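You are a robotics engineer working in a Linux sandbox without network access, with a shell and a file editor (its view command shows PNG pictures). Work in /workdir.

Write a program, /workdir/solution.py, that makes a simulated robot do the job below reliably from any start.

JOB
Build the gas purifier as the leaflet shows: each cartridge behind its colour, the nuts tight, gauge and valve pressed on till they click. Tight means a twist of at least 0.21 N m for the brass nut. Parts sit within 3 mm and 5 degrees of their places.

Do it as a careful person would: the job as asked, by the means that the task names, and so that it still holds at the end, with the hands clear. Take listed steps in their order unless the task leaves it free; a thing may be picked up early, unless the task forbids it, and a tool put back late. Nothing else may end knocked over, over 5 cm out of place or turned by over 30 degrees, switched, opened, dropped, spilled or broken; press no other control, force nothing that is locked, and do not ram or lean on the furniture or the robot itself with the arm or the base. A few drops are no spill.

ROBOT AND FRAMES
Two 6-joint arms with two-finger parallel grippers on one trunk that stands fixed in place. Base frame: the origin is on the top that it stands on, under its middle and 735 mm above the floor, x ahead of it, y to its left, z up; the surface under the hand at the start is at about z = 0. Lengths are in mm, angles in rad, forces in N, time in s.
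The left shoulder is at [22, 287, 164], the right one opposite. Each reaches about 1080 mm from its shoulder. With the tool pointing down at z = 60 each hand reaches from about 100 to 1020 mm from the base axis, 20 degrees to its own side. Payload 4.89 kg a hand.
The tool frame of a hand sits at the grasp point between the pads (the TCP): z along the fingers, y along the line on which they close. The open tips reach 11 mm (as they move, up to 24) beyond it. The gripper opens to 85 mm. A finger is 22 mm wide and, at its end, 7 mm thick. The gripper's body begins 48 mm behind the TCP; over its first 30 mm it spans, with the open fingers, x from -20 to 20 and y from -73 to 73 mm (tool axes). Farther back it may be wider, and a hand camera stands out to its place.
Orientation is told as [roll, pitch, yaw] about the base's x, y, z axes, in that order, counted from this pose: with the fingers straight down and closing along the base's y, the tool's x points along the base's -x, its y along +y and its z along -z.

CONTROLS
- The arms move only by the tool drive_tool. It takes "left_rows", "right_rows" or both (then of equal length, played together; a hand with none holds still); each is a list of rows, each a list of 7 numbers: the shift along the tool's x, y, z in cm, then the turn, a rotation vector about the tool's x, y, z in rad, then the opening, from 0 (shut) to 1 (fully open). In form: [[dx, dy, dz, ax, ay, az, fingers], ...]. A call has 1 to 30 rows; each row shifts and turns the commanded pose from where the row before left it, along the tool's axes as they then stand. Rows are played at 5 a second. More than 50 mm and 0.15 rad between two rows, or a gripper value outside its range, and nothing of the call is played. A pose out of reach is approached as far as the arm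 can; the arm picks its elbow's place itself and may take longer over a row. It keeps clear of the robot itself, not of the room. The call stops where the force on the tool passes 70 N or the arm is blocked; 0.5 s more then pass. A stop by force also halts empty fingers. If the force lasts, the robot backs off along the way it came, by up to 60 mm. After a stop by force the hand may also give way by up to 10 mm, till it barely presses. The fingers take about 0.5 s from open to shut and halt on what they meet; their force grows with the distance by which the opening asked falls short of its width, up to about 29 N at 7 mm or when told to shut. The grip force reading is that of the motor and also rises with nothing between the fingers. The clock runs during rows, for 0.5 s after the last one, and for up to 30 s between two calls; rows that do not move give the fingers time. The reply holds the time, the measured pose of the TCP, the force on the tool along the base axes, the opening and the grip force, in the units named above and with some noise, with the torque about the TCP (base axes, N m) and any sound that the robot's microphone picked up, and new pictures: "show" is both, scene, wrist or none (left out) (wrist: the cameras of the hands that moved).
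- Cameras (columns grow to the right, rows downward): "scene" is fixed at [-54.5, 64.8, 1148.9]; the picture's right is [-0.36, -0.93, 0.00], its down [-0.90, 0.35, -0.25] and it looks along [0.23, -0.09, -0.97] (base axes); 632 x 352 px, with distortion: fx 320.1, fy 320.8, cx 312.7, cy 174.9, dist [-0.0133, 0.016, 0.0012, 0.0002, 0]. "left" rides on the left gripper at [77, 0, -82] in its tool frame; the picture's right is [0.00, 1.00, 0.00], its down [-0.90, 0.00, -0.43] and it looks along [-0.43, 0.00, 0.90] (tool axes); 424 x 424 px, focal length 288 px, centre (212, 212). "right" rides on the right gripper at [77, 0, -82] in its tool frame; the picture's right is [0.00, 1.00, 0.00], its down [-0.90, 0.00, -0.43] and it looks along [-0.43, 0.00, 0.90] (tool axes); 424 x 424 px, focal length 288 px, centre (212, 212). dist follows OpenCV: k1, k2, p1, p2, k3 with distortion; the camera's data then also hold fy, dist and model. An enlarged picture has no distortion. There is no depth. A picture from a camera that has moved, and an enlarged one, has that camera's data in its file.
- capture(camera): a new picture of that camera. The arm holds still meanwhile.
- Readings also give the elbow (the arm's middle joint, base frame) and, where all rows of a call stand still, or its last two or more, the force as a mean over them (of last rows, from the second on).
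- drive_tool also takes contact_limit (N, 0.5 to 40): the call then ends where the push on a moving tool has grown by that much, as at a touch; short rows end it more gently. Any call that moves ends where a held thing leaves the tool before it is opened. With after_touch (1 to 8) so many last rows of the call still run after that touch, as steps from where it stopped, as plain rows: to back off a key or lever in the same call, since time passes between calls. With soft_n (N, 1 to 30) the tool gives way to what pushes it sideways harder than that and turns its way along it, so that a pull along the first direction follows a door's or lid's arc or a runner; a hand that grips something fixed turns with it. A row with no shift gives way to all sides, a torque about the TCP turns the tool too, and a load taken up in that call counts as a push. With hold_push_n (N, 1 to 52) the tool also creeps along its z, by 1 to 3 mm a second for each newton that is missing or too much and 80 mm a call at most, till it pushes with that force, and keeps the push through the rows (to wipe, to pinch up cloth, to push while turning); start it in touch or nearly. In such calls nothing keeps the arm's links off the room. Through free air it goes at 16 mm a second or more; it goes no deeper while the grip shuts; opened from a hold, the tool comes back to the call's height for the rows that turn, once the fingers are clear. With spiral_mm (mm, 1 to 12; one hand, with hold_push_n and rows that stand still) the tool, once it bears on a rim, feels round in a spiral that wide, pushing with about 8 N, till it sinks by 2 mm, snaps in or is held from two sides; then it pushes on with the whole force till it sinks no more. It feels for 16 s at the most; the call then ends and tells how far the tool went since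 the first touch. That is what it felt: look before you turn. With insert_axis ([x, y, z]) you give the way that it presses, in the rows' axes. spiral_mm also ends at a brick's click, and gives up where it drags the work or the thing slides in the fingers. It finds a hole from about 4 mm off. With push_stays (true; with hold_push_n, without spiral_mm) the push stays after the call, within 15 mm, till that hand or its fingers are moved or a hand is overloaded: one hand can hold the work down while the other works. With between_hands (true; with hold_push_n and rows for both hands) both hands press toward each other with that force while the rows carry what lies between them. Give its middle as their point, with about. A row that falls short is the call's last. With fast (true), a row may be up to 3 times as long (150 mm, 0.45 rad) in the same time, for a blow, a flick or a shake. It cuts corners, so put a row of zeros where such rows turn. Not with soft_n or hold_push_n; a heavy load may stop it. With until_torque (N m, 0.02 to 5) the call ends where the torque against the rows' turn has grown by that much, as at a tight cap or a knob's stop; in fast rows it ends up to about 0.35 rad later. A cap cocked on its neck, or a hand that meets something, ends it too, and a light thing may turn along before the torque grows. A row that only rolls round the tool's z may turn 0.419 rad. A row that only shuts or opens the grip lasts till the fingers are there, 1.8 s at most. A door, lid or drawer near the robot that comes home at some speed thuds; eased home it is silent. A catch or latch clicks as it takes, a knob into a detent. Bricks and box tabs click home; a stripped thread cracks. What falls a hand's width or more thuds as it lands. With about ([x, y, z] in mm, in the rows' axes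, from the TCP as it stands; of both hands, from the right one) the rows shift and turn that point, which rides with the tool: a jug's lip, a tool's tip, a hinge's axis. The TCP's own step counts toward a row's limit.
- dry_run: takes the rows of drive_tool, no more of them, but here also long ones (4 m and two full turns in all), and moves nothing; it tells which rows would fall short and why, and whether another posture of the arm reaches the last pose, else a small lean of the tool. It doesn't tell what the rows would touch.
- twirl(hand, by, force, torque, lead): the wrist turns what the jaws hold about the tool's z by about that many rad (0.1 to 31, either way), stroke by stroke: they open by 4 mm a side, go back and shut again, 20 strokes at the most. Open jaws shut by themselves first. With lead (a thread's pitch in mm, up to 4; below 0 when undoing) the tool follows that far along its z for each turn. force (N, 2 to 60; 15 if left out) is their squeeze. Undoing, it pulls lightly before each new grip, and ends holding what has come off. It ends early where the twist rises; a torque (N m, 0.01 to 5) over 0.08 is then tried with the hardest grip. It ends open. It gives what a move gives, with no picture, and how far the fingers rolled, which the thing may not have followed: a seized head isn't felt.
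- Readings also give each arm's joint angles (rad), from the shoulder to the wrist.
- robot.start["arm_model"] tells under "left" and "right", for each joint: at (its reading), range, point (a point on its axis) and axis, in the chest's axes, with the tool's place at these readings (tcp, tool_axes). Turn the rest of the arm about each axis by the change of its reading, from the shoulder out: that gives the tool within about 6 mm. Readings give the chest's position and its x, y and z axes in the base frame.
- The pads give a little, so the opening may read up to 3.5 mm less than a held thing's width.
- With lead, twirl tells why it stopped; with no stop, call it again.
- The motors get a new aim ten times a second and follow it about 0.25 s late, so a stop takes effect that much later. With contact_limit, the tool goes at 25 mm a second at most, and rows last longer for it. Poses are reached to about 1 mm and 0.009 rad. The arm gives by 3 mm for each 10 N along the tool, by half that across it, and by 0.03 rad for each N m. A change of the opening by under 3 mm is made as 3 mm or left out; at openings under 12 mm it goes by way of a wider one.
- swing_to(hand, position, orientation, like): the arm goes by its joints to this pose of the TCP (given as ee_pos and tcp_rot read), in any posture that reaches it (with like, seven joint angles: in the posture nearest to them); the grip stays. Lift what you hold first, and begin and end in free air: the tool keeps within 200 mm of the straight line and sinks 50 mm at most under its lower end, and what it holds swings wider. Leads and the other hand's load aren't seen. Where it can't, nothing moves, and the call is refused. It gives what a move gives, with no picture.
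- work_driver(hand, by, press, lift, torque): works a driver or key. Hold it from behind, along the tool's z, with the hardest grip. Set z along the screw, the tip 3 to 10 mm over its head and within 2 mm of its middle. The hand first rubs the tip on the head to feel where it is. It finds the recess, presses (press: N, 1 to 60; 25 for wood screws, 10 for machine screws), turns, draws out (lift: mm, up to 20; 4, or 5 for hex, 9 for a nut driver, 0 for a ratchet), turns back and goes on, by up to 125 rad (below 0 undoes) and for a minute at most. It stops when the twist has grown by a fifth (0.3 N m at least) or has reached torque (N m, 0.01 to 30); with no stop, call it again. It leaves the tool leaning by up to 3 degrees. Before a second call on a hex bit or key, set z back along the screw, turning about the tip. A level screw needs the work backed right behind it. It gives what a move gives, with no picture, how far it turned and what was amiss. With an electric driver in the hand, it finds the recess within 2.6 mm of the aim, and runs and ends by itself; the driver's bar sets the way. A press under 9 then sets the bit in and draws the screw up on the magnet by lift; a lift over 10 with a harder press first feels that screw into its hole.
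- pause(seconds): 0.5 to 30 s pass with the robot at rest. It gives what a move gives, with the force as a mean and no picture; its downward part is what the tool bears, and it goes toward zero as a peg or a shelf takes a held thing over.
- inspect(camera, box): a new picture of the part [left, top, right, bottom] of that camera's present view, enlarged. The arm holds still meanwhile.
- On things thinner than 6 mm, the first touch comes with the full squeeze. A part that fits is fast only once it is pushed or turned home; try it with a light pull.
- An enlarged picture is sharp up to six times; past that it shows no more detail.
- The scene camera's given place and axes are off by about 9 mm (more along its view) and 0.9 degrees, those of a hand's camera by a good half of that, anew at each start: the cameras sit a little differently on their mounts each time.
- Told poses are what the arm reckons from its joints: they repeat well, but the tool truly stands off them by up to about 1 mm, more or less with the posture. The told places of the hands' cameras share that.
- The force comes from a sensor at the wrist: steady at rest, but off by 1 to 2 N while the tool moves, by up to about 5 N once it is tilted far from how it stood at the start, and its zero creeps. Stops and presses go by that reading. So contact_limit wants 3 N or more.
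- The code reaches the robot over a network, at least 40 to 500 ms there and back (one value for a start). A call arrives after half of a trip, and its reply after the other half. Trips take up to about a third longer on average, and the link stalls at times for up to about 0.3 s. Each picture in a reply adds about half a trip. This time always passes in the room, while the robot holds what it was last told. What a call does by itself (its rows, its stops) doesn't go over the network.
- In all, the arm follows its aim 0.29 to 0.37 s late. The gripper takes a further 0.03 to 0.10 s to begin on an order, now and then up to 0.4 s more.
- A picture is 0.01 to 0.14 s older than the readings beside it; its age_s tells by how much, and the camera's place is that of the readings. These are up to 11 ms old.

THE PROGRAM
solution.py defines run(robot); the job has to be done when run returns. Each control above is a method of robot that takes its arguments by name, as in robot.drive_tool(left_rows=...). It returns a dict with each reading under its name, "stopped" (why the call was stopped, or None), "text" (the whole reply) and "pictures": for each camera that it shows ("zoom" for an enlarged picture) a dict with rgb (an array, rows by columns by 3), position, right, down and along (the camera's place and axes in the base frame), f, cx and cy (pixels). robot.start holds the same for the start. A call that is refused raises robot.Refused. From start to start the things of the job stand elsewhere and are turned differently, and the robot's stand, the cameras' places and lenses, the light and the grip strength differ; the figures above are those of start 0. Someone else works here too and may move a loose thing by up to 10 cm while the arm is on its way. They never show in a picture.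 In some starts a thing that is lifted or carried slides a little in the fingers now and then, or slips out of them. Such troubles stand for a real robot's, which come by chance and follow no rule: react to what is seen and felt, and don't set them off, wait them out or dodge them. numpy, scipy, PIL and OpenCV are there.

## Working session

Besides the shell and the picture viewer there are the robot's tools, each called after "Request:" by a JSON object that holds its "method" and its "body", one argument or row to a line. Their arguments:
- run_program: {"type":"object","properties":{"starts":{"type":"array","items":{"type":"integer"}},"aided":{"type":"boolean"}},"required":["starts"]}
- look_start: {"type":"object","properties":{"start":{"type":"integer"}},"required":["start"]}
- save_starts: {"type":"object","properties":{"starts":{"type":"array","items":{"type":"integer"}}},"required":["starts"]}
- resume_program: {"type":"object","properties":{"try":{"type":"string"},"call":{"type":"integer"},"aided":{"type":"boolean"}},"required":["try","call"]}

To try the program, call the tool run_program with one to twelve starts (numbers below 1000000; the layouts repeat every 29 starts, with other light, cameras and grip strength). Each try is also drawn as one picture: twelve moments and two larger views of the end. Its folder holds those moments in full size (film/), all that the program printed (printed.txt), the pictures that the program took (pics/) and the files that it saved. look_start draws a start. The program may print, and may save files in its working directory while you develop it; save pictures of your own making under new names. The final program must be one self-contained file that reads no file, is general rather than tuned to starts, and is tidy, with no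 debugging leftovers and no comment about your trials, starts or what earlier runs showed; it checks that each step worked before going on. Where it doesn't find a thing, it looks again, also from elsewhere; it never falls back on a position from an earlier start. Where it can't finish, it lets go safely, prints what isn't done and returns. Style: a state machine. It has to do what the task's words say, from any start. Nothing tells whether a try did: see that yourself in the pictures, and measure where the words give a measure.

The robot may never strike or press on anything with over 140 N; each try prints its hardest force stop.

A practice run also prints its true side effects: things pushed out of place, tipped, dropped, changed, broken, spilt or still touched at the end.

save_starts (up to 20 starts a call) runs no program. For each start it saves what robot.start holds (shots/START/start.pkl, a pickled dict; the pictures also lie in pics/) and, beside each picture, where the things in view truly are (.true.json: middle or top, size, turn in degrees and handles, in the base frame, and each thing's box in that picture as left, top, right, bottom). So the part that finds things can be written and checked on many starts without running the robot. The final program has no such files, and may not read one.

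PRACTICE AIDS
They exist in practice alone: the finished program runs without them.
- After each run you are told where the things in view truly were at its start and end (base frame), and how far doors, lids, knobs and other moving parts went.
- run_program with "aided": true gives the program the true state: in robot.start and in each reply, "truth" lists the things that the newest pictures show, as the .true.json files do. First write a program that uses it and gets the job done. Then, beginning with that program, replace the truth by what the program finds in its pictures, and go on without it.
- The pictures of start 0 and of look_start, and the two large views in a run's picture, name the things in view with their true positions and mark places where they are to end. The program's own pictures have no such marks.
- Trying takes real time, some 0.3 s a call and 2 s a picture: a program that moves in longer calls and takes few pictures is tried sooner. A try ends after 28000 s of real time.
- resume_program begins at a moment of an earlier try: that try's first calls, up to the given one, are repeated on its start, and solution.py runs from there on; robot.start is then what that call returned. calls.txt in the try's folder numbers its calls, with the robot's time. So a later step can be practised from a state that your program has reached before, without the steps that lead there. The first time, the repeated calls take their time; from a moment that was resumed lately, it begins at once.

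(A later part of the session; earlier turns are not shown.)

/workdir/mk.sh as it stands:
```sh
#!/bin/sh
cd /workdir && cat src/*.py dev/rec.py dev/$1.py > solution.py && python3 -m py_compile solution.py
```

```bash
cd /workdir && cat src/h_job.py
```

```text
# ---------------------------------------------------------------- the job

FIRST_LOOKS = ((-0.1, 0.0), (-0.6, 0.0), (-0.6, 0.5))
OVERVIEWS = {"right": ((0.0, -0.55), (0.0, -0.1), (0.6, -0.1), (0.6, -0.6), (1.15, -0.6), (1.15, -0.2), (-0.6, -0.6)),
             "left": ((0.5, -0.6), (0.5, -0.1), (0.0, -0.1), (0.0, -0.55), (-0.7, -0.6))}
OUTWARD_LOOKS = list(product((-0.35, -0.7, -1.05), (-0.2,), (0.0, -0.35, -0.6)))
CALIBRATION_VIEWS = 8
CLOSE_RANGE, CALIBRATION_RANGE, SEARCH_RANGE, FAR_RANGE = (190.0, 300.0), (250.0, 370.0), (260.0, 420.0), (400.0, 900.0)
MOST_SEARCHES, MOST_PLANS, MOST_TROUBLES, MOST_HOISTS = 28, 60, 25, 3
FEEL_BEYOND, LIGHT_PULL, PRESS_FORCES = 14.0, 4.0, (24.0, 32.0, 40.0)
THREAD_PITCH, THREAD_START, TIGHT_TORQUE = 1.25, 151.5, 0.3
STARTING_PUSH, STARTING_TURN = 6.0, 2.0
SEAT_TOLERANCE, MOST_SWING = 2.5, 0.06


class State(Enum):
    SURVEY = auto()
    CALIBRATE = auto()
    CHOOSE = auto()
    SEARCH = auto()
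    SCAN = auto()
    EXAMINE = auto()
    APPROACH = auto()
    GRASP = auto()
    CARRY = auto()
    SET_DOWN = auto()
    ALIGN = auto()
    LOWER = auto()
    THREAD = auto()
    TIGHTEN = auto()
    PRESS = auto()
    RELEASE = auto()
    VERIFY = auto()
    LIFT_LEAFLET = auto()
    LOOK_ROUND = auto()
    RETURN_LEAFLET = auto()
    RECOVER = auto()
    WITHDRAW = auto()
    DONE = auto()


class Job:
    """The state machine: each state is a method of its name that gives the next state."""

    def __init__(self, robot):
        self.cell = Cell(robot)
        self.steps = None
        self.plan, self.thorough, self.plans_made, self.troubles = None, False, 0, 0
        self.shunned, self.views = [], []
        self.searched, self.guesses, self.dismissed = [], [], []
        self.searches_left = MOST_SEARCHES
        self.grip, self.fastened = None, False
        self.hoist, self.hoists_left = None, MOST_HOISTS

    def run(self):
        state = State.SURVEY
        while state is not State.DONE:
            try:
                state = getattr(self, state.name.lower())()
            except SETBACKS as trouble:
                print(f"{state.name.lower()}: {trouble}")
                self.troubles += 1
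                if self.plan and state is not State.CARRY:
                    self.shun(self.plan.pick if state in (State.APPROACH, State.GRASP) else self.plan.place)
                state = State.RECOVER if self.troubles < MOST_TROUBLES + 5 else State.WITHDRAW

    # -- getting to know the cell

    def survey(self):
        """Looks over the table from high up. The arms turn only after a first look for tall things."""
        cell, self.views = self.cell, []
        for arm in cell.arms.values():
            inward = next((angle for angle in arm.joints[0] - np.arange(0, 1, 0.05)
                           if arm.clearance(high_pose(angle))[0] > 0), arm.joints[0])
            for lean, sway in FIRST_LOOKS:
                if arm.route(high_pose(inward, lean, sway)) is not None:
                    arm.travel(high_pose(inward, lean, sway))
                    self.views.append(cell.look(arm))
            cell.park(arm)
        self.take_stock(TALL_PARTS)
        for hand, poses in OVERVIEWS.items():
            for pose in poses + cell.random.normal(0, 0.15 * min(self.troubles, 1), np.shape(poses)):
                if cell.reach(cell.arms[hand], high_pose(*pose)):
                    self.views.append(cell.look(cell.arms[hand]))
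            self.take_stock(TALL_PARTS if hand == "right" else ALL_PARTS)
        if cell.manifold is None:
            raise Trouble("the manifold is not to be seen")
        cell.floor = 0.0
        cell.widen_work_area([part.middle for part in cell.loose] + list(cell.manifold.envelope().corners()))
        cell.map_bare_table(self.views)
        return State.CHOOSE

    def take_stock(self, kinds):
        """Finds the manifold, the leaflets and these kinds of part in the views so far."""
        cell = self.cell
        values, share = max(map(spot_manifold, self.views), key=lambda spotted: spotted[1], default=(None, 0.0))
        if share > 0.5:
            cell.manifold = Manifold(values)
            for view in self.views:
                cell.manifold.add_view(view)
            cell.manifold.calibrate(cell.arms)
            for view in self.views:
                view.refresh()
        cell.boards = find_boards(raised_points(self.views), [cell.manifold.envelope()] if cell.manifold else [])
        cell.loose = sight_parts(self.views, kinds, [], cell.fixed())

    def calibrate(self):
        """Measures the manifold and both cameras from close views, and reads the colour labels."""
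        cell, manifold = self.cell, self.cell.manifold
        middle, front = manifold.point([-20, 0, 55]), -heading(manifold.yaw)
        for arm in cell.arms.values():
            views = []
            for _ in range(CALIBRATION_VIEWS):
                if cell.go_to_see(arm, middle, CALIBRATION_RANGE, views):
                    views.append(cell.look(arm, manifold.envelope().corners()))
                    manifold.add_view(views[-1])
        manifold.calibrate(cell.arms)
        for hand in ("right", "right", "left", "left", "right"):
            arm, views = cell.arms[hand], [view for view, _ in manifold.views]
            if manifold.read_labels(cell.loose) is None and cell.go_to_see(arm, middle, SEARCH_RANGE, views, front):
                manifold.add_view(cell.look(arm, manifold.envelope().corners()))
        colours = manifold.read_labels(cell.loose)
        manifold.views.clear()
        if colours is None:
            self.troubles += MOST_TROUBLES // 3
            raise Trouble("the colour labels cannot be read")
        self.steps = [[Seat(CARTRIDGES[colour], rod) for colour, rod in zip(colours, RODS)],
                      *([Seat(kind, rod) for rod in RODS] for kind in (SLEEVE, LID, NUT)),
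                      [Seat(VALVE, RELIEF_PORT), Seat(GAUGE, GAUGE_PORT)]]
        return State.CHOOSE

    def search(self):
        """Looks for the missing parts from one more place."""
        cell, target = self.cell, self.search_target()
        self.searched.append(target)
        self.searches_left -= 1
        view = self.look_at(target, SEARCH_RANGE, self.views)
        dismissed, grid = self.passed_over(), WIDE_GRID if len(self.searched) > 4 else WORK_GRID
        self.guesses = cell.sight_missing([view], dismissed, grid, GOOD_LIKENESS) if view else []
        if self.views and not self.guesses and len(self.searched) > 1:
            self.guesses = cell.sight_missing(self.views, dismissed, grid, FAINT_LIKENESS)
        return State.EXAMINE if self.guesses else State.CHOOSE

    def scan(self):
        """Looks from three sides whether a missing part is on the block or leans against it."""
        cell, views, middle = self.cell, [], self.cell.manifold.point([-25, 0, BLOCK_TOP])
        self.searched.append(middle)
        for _ in range(3):
            self.look_at(middle, SEARCH_RANGE, views)
        self.views += views
        others = cell.standing_boards() + cell.fitted + cell.loose + self.passed_over()
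        self.guesses = [guess for kind in dict.fromkeys(cell.missing() if views else ())
                        for guess in sight_perched(views, kind, cell.manifold, others)]
        return State.EXAMINE if self.guesses else State.CHOOSE

    def passed_over(self):
        """The likenesses that lately proved to be no part."""
        return [guess for guess, search in self.dismissed if search > len(self.searched) - 8]

    def examine(self):
        """Looks closely, from two or three sides, whether a likeness is the missing part and how it rests."""
        cell, guess, views, part = self.cell, self.guesses.pop(0), [], None
        extent = Post(guess.middle, np.hypot(guess.kind.radius, guess.kind.height / 2), guess.corners()[:, 2].max())
        others = cell.fixed() + cell.loose
        self.dismissed.append((guess, len(self.searched)))
        with cell.supposing(None, guess):
            while not part and len(views) < 3 and self.look_at(guess.middle, CLOSE_RANGE, views, extent.corners()):
                part = identify(views, guess, others) if guess.on_table and len(views) > 1 else None
        if not part and len(views) > 1 and cell.manifold.envelope().distance(guess.middle) < extent.radius + 25:
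            part = identify_perched(views, guess, others)
        if part:
            self.dismissed.pop()
            cell.add_found(part)
            self.guesses = [guess for guess in self.guesses if guess.kind in cell.missing()]
        return State.EXAMINE if self.guesses else State.CHOOSE

    def search_target(self):
        """Where a lost part was last seen, or else the nearest place that has been seen least."""
        cell = self.cell
        if cell.lost and len(self.searched) < 2:
            return at_height(cell.lost[-1].middle, 25.0)
        spots = WIDE_GRID[25::8, ::8] + 25 * UP
        seen = np.zeros(spots.shape[:2])
        for view in self.views:
            sharpness = np.minimum(400 / np.linalg.norm(spots - view.place, axis=-1), 1.0) ** 2
            seen += sharpness * view.sample(view.without(cell.fixed() + cell.loose), view.project(spots))
        centre = cell.lost[-1].middle if cell.lost else cell.manifold.point([0, 0, 0])
        cost = seen + np.linalg.norm(spots - centre, axis=-1) / 200
        for target in self.searched:
            cost += 3 * (np.linalg.norm(spots - target, axis=-1) < 90)
        bases = [Post(arm.kinematics.foot, 80.0, 100.0) for arm in cell.arms.values()]
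        cost[np.min([thing.distance(spots) for thing in cell.fixed() + cell.loose + MAST + bases], 0) < 12] = np.inf
        return spots[np.unravel_index(cost.argmin(), cost.shape)]

    def look_at(self, target, distances, views, points=None):
        """Adds to the views one of the target from a new side, and gives it; None if neither hand gets a sight."""
        for span, arm in product((distances, FAR_RANGE), self.cell.free_arms()):
            if self.cell.go_to_see(arm, target, span, views):
                views.append(self.cell.look(arm, points))
                return views[-1]
        return None

    # -- deciding

    def choose(self):
        """Finds what is missing first; then plans the next move of the leaflet's first open step."""
        cell, self.plan = self.cell, None
        if self.troubles >= MOST_TROUBLES or self.plans_made >= MOST_PLANS:
            return State.WITHDRAW
        if cell.missing() and self.searches_left > 0:
            return State.SCAN if len(self.searched) % 10 == 2 else State.SEARCH
        if self.steps is None:
            return State.CALIBRATE
        if not cell.missing():
            self.searched, self.dismissed, self.views, self.searches_left = [], [], [], MOST_SEARCHES
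        seats = next(filter(None, ([seat for seat in step if not seat.done] for step in self.steps)), [])
        self.plan, self.thorough = Planner(cell, self.shunned).next_plan(seats), False
        if self.plan is None or self.plan.room < FAIR_ROOM:
            plan = Planner(cell, self.shunned, thorough=True).next_plan(seats)
            if plan and (self.plan is None or plan.room > self.plan.room):
                self.plan, self.thorough = plan, True
        self.plans_made += 1
        if self.plan:
            return State.APPROACH
        if self.hoist and self.hoist.arm.hoist:
            return State.RETURN_LEAFLET
        self.hoist = plan_hoist(cell, self.shunned, seats) if seats and self.hoists_left else None
        return State.LIFT_LEAFLET if self.hoist else State.WITHDRAW

    # -- taking a part

    def approach(self):
        """Goes over the part, and looks from two heights whether it and its neighbours are still there."""
        cell, plan, arm = self.cell, self.plan, self.plan.arm
        taken = max(either_end(plan.part), key=lambda part: part.axis @ plan.pick.axes @ plan.hold.axis)
        plan.part.foot, plan.part.axis = taken.foot, taken.axis
        cell.park(cell.arms[OTHER[arm.name]], plan.parking)
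        arm.set_opening(plan.pick.opening)
        arm.travel(plan.pick.far_joints(arm))
        known, view = len(cell.loose), cell.look(arm)
        cell.recheck(view)
        if len(cell.loose) == known and self.follow_part(view, 16):
            arm.go(plan.pick.backed(plan.pick.clear), plan.pick.axes)
            if self.follow_part(cell.look(arm, plan.part.corners()), 6):
                return State.GRASP
            arm.go(plan.pick.backed(plan.pick.far))
        if len(cell.loose) < known:
            self.views, self.searches_left = [], self.searches_left + 2
        return State.CHOOSE

    def follow_part(self, view, within):
        """Moves the grasp to where the view shows the part; False if a new plan is needed."""
        cell, plan, part = self.cell, self.plan, self.plan.part
        found = measure_resting(view, part, cell.fixed() + cell.loose, within)
        if found is None:
            self.shun(plan.pick)
            cell.lose(part)
            if sum(flat_distance(position, plan.pick.position) < 25 for _, position, _ in self.shunned) > 4:
                cell.look_alikes.append(part)
            return False
        before, part.foot, part.axis = part.axis, found.foot, found.axis
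        axes = turn_between(before * [1, 1, 0], part.axis * [1, 1, 0]) @ plan.pick.axes
        same_rest = before @ part.axis > 0.3 and abs(before[2] - part.axis[2]) < 0.05
        pick = Planner(cell, [], self.thorough).pick_anew(plan, axes) if same_rest else None
        if pick is None or pick.room < min(plan.pick.room - 2, FAIR_ROOM):
            return False
        plan.pick = pick
        return True

    def shun(self, stance):
        self.shunned.append((self.plan.arm.name, stance.position, stance.axes))

    def grasp(self):
        """Takes the part and lifts it."""
        plan = self.plan
        self.take(plan.part, plan.pick, plan.pick.position)
        self.cell.loose.remove(plan.part)
        plan.arm.go(plan.pick.backed(plan.pick.far))
        return State.CARRY

    def take(self, part, stance, position):
        """Comes down round the part, shuts the fingers, and notes how it shows between them."""
        arm, self.fastened = self.plan.arm, False
        arm.settle(position + stance.clear * stance.way, stance.axes)
        if arm.feel(-stance.way, stance.clear, 0.0, 3.0) and np.linalg.norm(arm.position - position) > 2:
            raise Trouble(f"the hand met something on its way to the {part.kind.name}")
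        arm.settle(position, stance.axes)
        hold = part.into(arm.position, arm.axes)
        arm.set_opening(0)
        if not arm.grips(part.kind):
            raise Trouble(f"the fingers did not shut on the {part.kind.name}")
        arm.held = Part(hold.kind, hold.foot * [1, 0, 1], unit(hold.axis * [1, 0, 1]))
        self.grip = Grip(self.cell.look(arm, arm.carried().corners()), arm.held)

    def check_grip(self):
        """Looks whether the part has moved between the pads; False if that cannot be told."""
        arm = self.plan.arm
        seen = self.grip.measure(self.cell.look(arm, self.grip.held.out_of(arm.position, arm.axes).corners()))
        arm.held = seen or arm.held
        return seen is not None

    def carry(self):
        """Takes the part over its place. One that has shifted too much to be fitted is taken back."""
        plan, arm = self.plan, self.plan.arm
        arm.travel(plan.place.far_joints(arm))
        seen = self.check_grip()
        if not seen:
            self.shun(plan.place)
        if plan.seat and not (seen and np.linalg.norm(arm.held.axis - plan.hold.axis) < MOST_SWING):
            raise Trouble(f"the {plan.part.kind.name} has shifted in the fingers")
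        return State.ALIGN if plan.seat else State.SET_DOWN

    # -- putting a part in its place

    def set_down(self):
        """Lowers the part until the table bears it, and lets go."""
        arm, place, outcome = self.plan.arm, self.plan.place, self.plan.outcome
        axes = turn_between(place.axes @ arm.held.axis, outcome.axis) @ place.axes
        arm.go(outcome.foot - axes @ arm.held.foot + 30 * place.way, axes)
        if not arm.feel(-place.way, 30.0, FEEL_BEYOND):
            raise Trouble(f"the {outcome.kind.name} did not come to rest on the table")
        self.cell.loose.append(Part.resting(outcome.kind, arm.carried().middle, outcome.axis).settled())
        self.let_go(place)
        return State.CHOOSE

    def let_go(self, stance):
        arm = self.plan.arm
        arm.held = None
        arm.set_opening(stance.opening)
        self.draw_back(stance)

    def draw_back(self, stance):
        arm = self.plan.arm
        arm.go(arm.position + max((stance.backed(stance.far) - arm.position) @ stance.way, 0.0) * stance.way)

    def seat_point(self, height):
        return self.cell.manifold.point([*self.plan.seat.spot, height], self.plan.arm.name)

    def align(self):
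        """Holds the part upright just over its rod or port."""
        plan, arm = self.plan, self.plan.arm
        axes = turn_between(plan.place.axes @ arm.held.axis, UP) @ plan.place.axes
        entry = self.seat_point(self.cell.manifold.pins[plan.seat.spot].top + 4)
        arm.settle(entry - axes @ arm.held.foot, axes, arm.held.foot)
        return State.LOWER

    def lower(self):
        """Lowers the part until it bears; where that is on an edge, feels round for the way in."""
        arm, kind = self.plan.arm, self.plan.seat.kind
        deepest, highest = {NUT: (NUT.seat, THREAD_START + 1.8), GAUGE: (GAUGE.seat, PORT_TOP - 5),
                            VALVE: (VALVE.seat, PORT_TOP - 5)}.get(kind, (kind.seat, kind.seat + SEAT_TOLERANCE))
        for spiral in (3.0, 5.0, None):
            if not arm.feel(-UP, arm.carried().foot[2] - deepest, FEEL_BEYOND):
                break
            self.check_grip()
            if min(arm.carried().foot[2], self.grip.held.out_of(arm.position, arm.axes).foot[2]) < highest:
                return {NUT: State.THREAD, GAUGE: State.PRESS, VALVE: State.PRESS}.get(kind, State.RELEASE)
            if spiral:
                arm.push(9.0, spiral_mm=spiral, insert_axis=(-UP @ arm.axes).tolist())
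                arm.go(arm.position + 2 * UP)
                highest = max(highest, kind.seat + 2 * SEAT_TOLERANCE)
        raise Trouble(f"the {kind.name} does not go down on its place")

    def thread(self):
        """Starts the nut under a light push, and keeps hold of it until a light pull shows that it has caught."""
        arm = self.plan.arm
        for _ in range(2):
            arm.push(STARTING_PUSH)
            ahead = arm.free_roll(STARTING_TURN)
            back = arm.free_roll(ahead - STARTING_TURN)
            for angle in filter(None, (back, ahead - back)):
                arm.roll(angle, hold_push_n=STARTING_PUSH)
            if self.holds_fast():
                return State.TIGHTEN
        raise Trouble("the nut does not catch the thread")

    def tighten(self):
        """Screws the nut down, setting the hand back on the rod's line between calls."""
        arm, hold = self.plan.arm, self.plan.hold
        height, arm.held = THREAD_START - 0.4, None
        for turns in (0.5, 2.5, 2.5, 1.5, 1.5, 1.5, 1.5):
            reply = self.cell.call("twirl", hand=arm.name, by=2 * np.pi * turns, lead=THREAD_PITCH,
                                   torque=TIGHT_TORQUE)
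            arm.asked_opening = arm.opening
            self.fastened = "torque asked" in (reply["stopped"] or "")
            if self.fastened:
                return State.RELEASE
            if "nothing" in (reply["stopped"] or ""):
                break
            height = max(height - abs(reply["fingers rolled"]) / (2 * np.pi) * THREAD_PITCH, NUT.seat + 1)
            arm.settle(self.seat_point(height + hold.foot[2]), turn_between(arm.axes[:, 2], -UP) @ arm.axes)
        raise Trouble("the nut does not come tight")

    def press(self):
        """Presses the gauge or valve on until it clicks, and tries it with a light pull."""
        arm = self.plan.arm
        for force in PRESS_FORCES:
            clicked = "snap" in arm.push(force)["text"]
            home = arm.carried().foot[2] < arm.held.kind.seat + SEAT_TOLERANCE
            self.fastened = (clicked or home) and self.holds_fast()
            if self.fastened:
                return State.RELEASE
        raise Trouble(f"the {arm.held.kind.name} does not click on")

    def holds_fast(self):
        """Whether the part in the hand stands a light pull."""
        arm = self.plan.arm
        for _ in range(14):
            arm.go(arm.position + 1.0 * UP)
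            if arm.reading("force")[2] < -LIGHT_PULL:
                arm.go(arm.position - 1.5 * UP)
                return True
        return False

    def release(self):
        self.let_go(self.plan.place)
        return State.VERIFY

    def verify(self):
        """Checks in pictures that the part sits on its place. One that sits high or loose is taken again."""
        cell, plan, arm, kind = self.cell, self.plan, self.plan.arm, self.plan.seat.kind
        part, seen, self.views = Part(kind, self.seat_point(kind.seat), UP), None, []
        with cell.supposing(None, Part(kind, part.at(8.0), UP)):
            for again in range(3):
                if again and not cell.go_to_see(arm, part.at(kind.height), CLOSE_RANGE, self.views):
                    break
                self.views.append(cell.look(arm, part.corners()))
                seen = measure_seated(self.views[-1], part, cell.loose[:-1] + cell.standing_boards()) or seen
                if seen and abs(seen.foot[2] - part.foot[2]) < SEAT_TOLERANCE:
                    break
            if seen:
                arm.travel(plan.place.far_joints(arm))
        if seen is None:
            cell.lose(Part.resting(kind, part.foot, UP))
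            return State.CHOOSE
        rise = seen.foot[2] - part.foot[2]
        if rise < SEAT_TOLERANCE + 1.5 if self.fastened else rise < SEAT_TOLERANCE and kind not in FASTENERS:
            plan.seat.done = True
            cell.fitted.append(part)
            self.searches_left += 2
            return State.CHOOSE
        self.troubles += 1
        if self.troubles >= MOST_TROUBLES:
            return State.WITHDRAW
        self.take(seen, plan.place, plan.place.position + rise * UP)
        return State.LOWER

    # -- a leaflet in the way

    def lift_leaflet(self):
        """Takes the leaflet by its top edge and holds it up, out of the other arm's way."""
        arm, pinch = self.hoist.arm, self.hoist.pinch
        self.hoists_left -= 1
        self.cell.park(self.cell.arms[OTHER[arm.name]], self.hoist.parking)
        arm.set_opening(pinch.opening)
        arm.travel(pinch.far_joints(arm))
        if not arm.feel(-pinch.way, pinch.far, 0.0, 3.0):
            arm.set_opening(0)
        if not arm.grips_card():
            self.let_leaflet_go()
            raise Trouble("the fingers did not shut on the leaflet")
        arm.hoist = self.hoist
        arm.go(pinch.position + OFF_TABLE * UP)
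        arm.go(*arm.kinematics.forward(self.hoist.lifted))
        arm.travel_by(self.hoist.legs)
        return State.LOOK_ROUND

    def look_round(self):
        """The arm that the leaflet hemmed in looks over its own side of the table for other leaflets."""
        cell, arm = self.cell, self.cell.free_arms()[0]
        points = raised_points([cell.look(arm) for pose in OUTWARD_LOOKS if cell.reach(arm, high_pose(*pose))])
        cell.boards += find_boards(points, cell.standing_boards() + [cell.manifold.envelope()])
        return State.CHOOSE

    def return_leaflet(self):
        """Takes the leaflet back by the way it came, and stands it where it was."""
        arm, pinch = self.hoist.arm, self.hoist.pinch
        if not arm.grips_card():
            arm.hoist, self.troubles = None, MOST_TROUBLES
            raise Trouble("the leaflet slipped out of the fingers")
        self.cell.park(self.cell.arms[OTHER[arm.name]], self.hoist.parking)
        self.cell.park(arm)
        arm.travel_by(self.hoist.legs_back)
        arm.settle(pinch.position + OFF_TABLE * UP, pinch.axes)
        arm.feel(-UP, OFF_TABLE, FEEL_BEYOND)
        self.let_leaflet_go()
        return State.CHOOSE

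    def let_leaflet_go(self):
        arm, pinch = self.hoist.arm, self.hoist.pinch
        arm.hoist = None
        arm.set_opening(pinch.opening)
        arm.go(pinch.backed(pinch.far))

    # -- setbacks and the end

    def recover(self):
        """Backs the hand away. A part still in it goes back on the table; any other is sought anew."""
        cell, plan = self.cell, self.plan
        if plan is None:
            return State.CHOOSE if cell.surroundings else State.SURVEY
        arm, kind = plan.arm, plan.part.kind
        gaps = [flat_distance(stance.position, arm.position) for stance in (plan.pick, plan.place)]
        stance = (plan.pick, plan.place)[int(np.argmin(gaps))] if min(gaps) < 60 else None
        taken = plan.part not in cell.loose and kind in cell.missing()
        on_seat = taken and plan.seat and gaps[1] < 25
        if arm.held and arm.grips(kind):
            if stance:
                self.draw_back(stance)
            self.plan = Planner(cell, self.shunned).put_back(plan)
            return State.CARRY if self.plan else State.WITHDRAW
        if on_seat:
            return State.RELEASE
        if taken:
            cell.lose(Part.resting(kind, arm.position, UP))
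            self.views, self.searches_left = [], self.searches_left + 2
        arm.held = None
        arm.set_opening(plan.pick.opening)
        if stance:
            self.draw_back(stance)
        return State.CHOOSE

    def withdraw(self):
        """Leaves the hands empty and high over the work, and tells what is not done."""
        for arm in sorted(self.cell.arms.values(), key=lambda arm: arm.hoist is not None):
            try:
                if arm.hoist:
                    self.return_leaflet()
                if arm.held:
                    arm.feel(-UP, arm.carried().corners()[:, 2].min(), FEEL_BEYOND)
                    arm.held = None
                    arm.set_opening(arm.opening + AMPLE_SLACK)
                self.cell.park(arm)
            except SETBACKS as trouble:
                print(trouble)
        left = [seat.kind.name for step in self.steps for seat in step if not seat.done] if self.steps else ["all"]
        if len(self.cell.free_arms()) < len(HANDS):
            left.append("putting the leaflet back")
        print(f"Not done: {', '.join(left)}." if left else "The purifier is built.")
        return State.DONE


def run(robot):
    Job(robot).run()
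```

```bash
cd /workdir && cat dev/rec.py dev/full.py | head -120; ./mk.sh full; echo rc $?
```

```text
import pickle,time,traceback,resource
SHOTS=[];TAG=[''];NC=[0];TRUTH={};STATES=[]
_log=open('log.txt','w')
def LOG(*a): print(*a,file=_log,flush=True)
def R(x,n=1): return np.round(np.array(x,float),n).tolist()
_call=Cell.call
def _rec(s,name,**kw):
    r=_call(s,name,**kw);NC[0]+=1
    ex=[l for l in r['text'].split('\n') if not l.startswith(('t:','left_','right_','chest','truth','taken','head pan','hardest','stops so','stopped')) and 'joints allow' not in l]
    if name in('capture','inspect'):
        p=dict(list(r['pictures'].values())[0]);arm=s.arms[kw['camera']]
        p.update(tag=TAG[0],call=NC[0],cam=kw['camera'],read={k:v for k,v in s.readings.items() if k.startswith(('left','right'))},truth=r.get('truth'),t=s.readings['t'],err=arm.mount_error.copy(),held=arm.held and (arm.held.kind.name,arm.held.foot.copy(),arm.held.axis.copy()))
        p['rgb']=cv2.imencode('.png',np.asarray(p['rgb'],np.uint8))[1]
        SHOTS.append(p);TRUTH['last']=r.get('truth')
    elif ex or (r['stopped'] and 'as much as was asked' not in r['stopped']): LOG('    ',NC[0],name,r.get('t'),(r['stopped'] or '')[:160],ex)
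    return r
Cell.call=_rec
def P(p): return None if p is None else f"{p.kind.name.split()[0] if p.kind.name.split()[0] not in('brass','relief') else p.kind.name.split()[1]}{R(p.foot)}{'' if p.axis[2]>.9999 else R(p.axis,3)}"
def snapshot(j):
    c=j.cell;m=c.manifold;pp=lambda L:[(p.kind.name,p.foot.copy(),p.axis.copy()) for p in L]
    return dict(call=NC[0],read={k:v for k,v in c.readings.items() if k.startswith(('left','right','t')) and k not in('text','truth')},loose=pp(c.loose),fitted=pp(c.fitted),lost=pp(c.lost),boards=[dict(vars(b)) for b in c.boards],man=m and (m.values.copy(),{h:v.copy() for h,v in m.by_hand.items()}),
      err={h:a.mount_error.copy() for h,a in c.arms.items()},work=list(c.work_places),outposts=list(c.outposts),bare=None if c.bare_table is None else c.bare_table.astype(np.float16),steps=j.steps and [[(s.kind.name,s.spot,s.done) for s in st] for st in j.steps],shunned=list(j.shunned),floor=c.floor)
def _wrap(name):
    f=getattr(Job,name)
    def g(j):
        TAG[0]=name;t=time.process_time();n=NC[0];t0=j.cell.readings['t'];ns=len(SHOTS);nl=len(j.cell.loose)
        if name=='choose': STATES.append(snapshot(j))
        try: r=f(j)
        except Trouble as e:
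            LOG(f'{n} t{t0:.0f} {name} TROUBLE {e}');raise
        c=j.cell;pl=j.plan;x=''
        if name=='survey': x=f"views {len(j.views)} man {R(c.manifold.values,2)} boards {[(R(b.place[:2],0),R(b.yaw,2)) for b in c.boards]} "+' '.join(P(p) for p in c.loose)+f' missing {[k.name for k in c.missing()]}'
        if name=='look_round': x=f"boards {[(R(b.place[:2],0),R(b.yaw,2),R(b.half_width)) for b in c.boards]}"
        if name=='calibrate': x=f"{[R(v,3) for v in c.manifold.by_hand.values()]} {[s.kind.name for s in j.steps[0]]}"
        if name in('search','scan'): x=f"target {R(j.searched[-1],0)} guesses {[P(g) for g in j.guesses]} missing {[k.name for k in c.missing()]}"
        if name=='examine': x=f"found {P(c.loose[-1])} {near_truth(c.loose[-1])}" if len(c.loose)>nl else f'dismissed {P(j.dismissed[-1][0])} {near_truth(j.dismissed[-1][0])}'
        if name=='choose' and pl: x=f"#{len(STATES)-1} {P(pl.part)} {pl.arm.name} park {pl.parking[0]:.2f} pick z{R(pl.pick.axes[:,2],2)} r{pl.pick.room:.0f}/{pl.place.room:.0f} -> {pl.seat.spot if pl.seat else P(pl.hold.out_of(pl.place.position,pl.place.axes))}"
        if name=='approach': x=P(pl.part)+(f' lost {[P(p) for p in c.lost]}' if r is State.CHOOSE else '')
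        if name in('grasp','carry'): x=f"{P(pl.arm.held)} open {pl.arm.opening:.1f}"
        if name in('lower','press','thread'): x=f"{P(pl.arm.carried())} F{R(pl.arm.reading('force'))}"
        LOG(f'{n} t{t0:.0f} s{ns} {name}>{r.name} cpu{time.process_time()-t:.0f} {x}');return r
    setattr(Job,name,g)
for _s in State:
    if _s is not State.DONE: _wrap(_s.name.lower())
def near_truth(p):
    T=[t for t in TRUTH.get('last') or [] if p.kind.name.split()[-1] in t['name'] and 'centre' in t]
    t=min(T,key=lambda t:np.linalg.norm(np.array(t['centre'])-p.middle),default=None)
    return '' if t is None else f"err {R(p.middle-t['centre'])} tilt {t.get('tilt')}"
_fp=fit_part;SH=[0]
def fit_part(*a):
    r=_fp(*a);SH[0]=r[1];return r
def _logged(name):
    f=globals()[name]
    def g(view,part,*a):
        r=f(view,part,*a);LOG('      ',f's{len(SHOTS)-1}',name,'None' if r is None else f"d{R(r.foot-part.foot)} ax{R(r.axis-part.axis,3)}",f'sh{SH[0]:.2f}',near_truth(part),'|',near_truth(r) if r else '');return r
    globals()[name]=g
for _n in('measure_resting','measure_seated'): _logged(_n)
_gm=Grip.measure
def _m(g,v):
    r=_gm(g,v);a,b=g.held.out_of(v.tool_place,v.tool_axes),r and r.out_of(v.tool_place,v.tool_axes)
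    LOG('      ',f's{len(SHOTS)-1}','measure_held','None' if r is None else f"d{R(b.middle-a.middle)} ax{R(b.axis-a.axis,3)}",'sh1.0',near_truth(a),'|',near_truth(b) if r else '');return r
Grip.measure=_m
_feel=Arm.feel
def _f(a,*k):
    r=_feel(a,*k)
    if a.held: LOG('       feel',r,P(a.carried()),R(a.reading('force')))
    return r
Arm.feel=_f
_run=run
def run(robot):
    try: _run(robot)
    except Exception: print(traceback.format_exc()[-1500:]);LOG(traceback.format_exc())
    finally: LOG('rss',resource.getrusage(0).ru_maxrss//1024,'cpu',int(time.process_time()));pickle.dump(dict(shots=SHOTS,states=STATES,start={k:v for k,v in robot.start.items() if k not in('pictures',)}),open('rec.pkl','wb'))

rc 0
```

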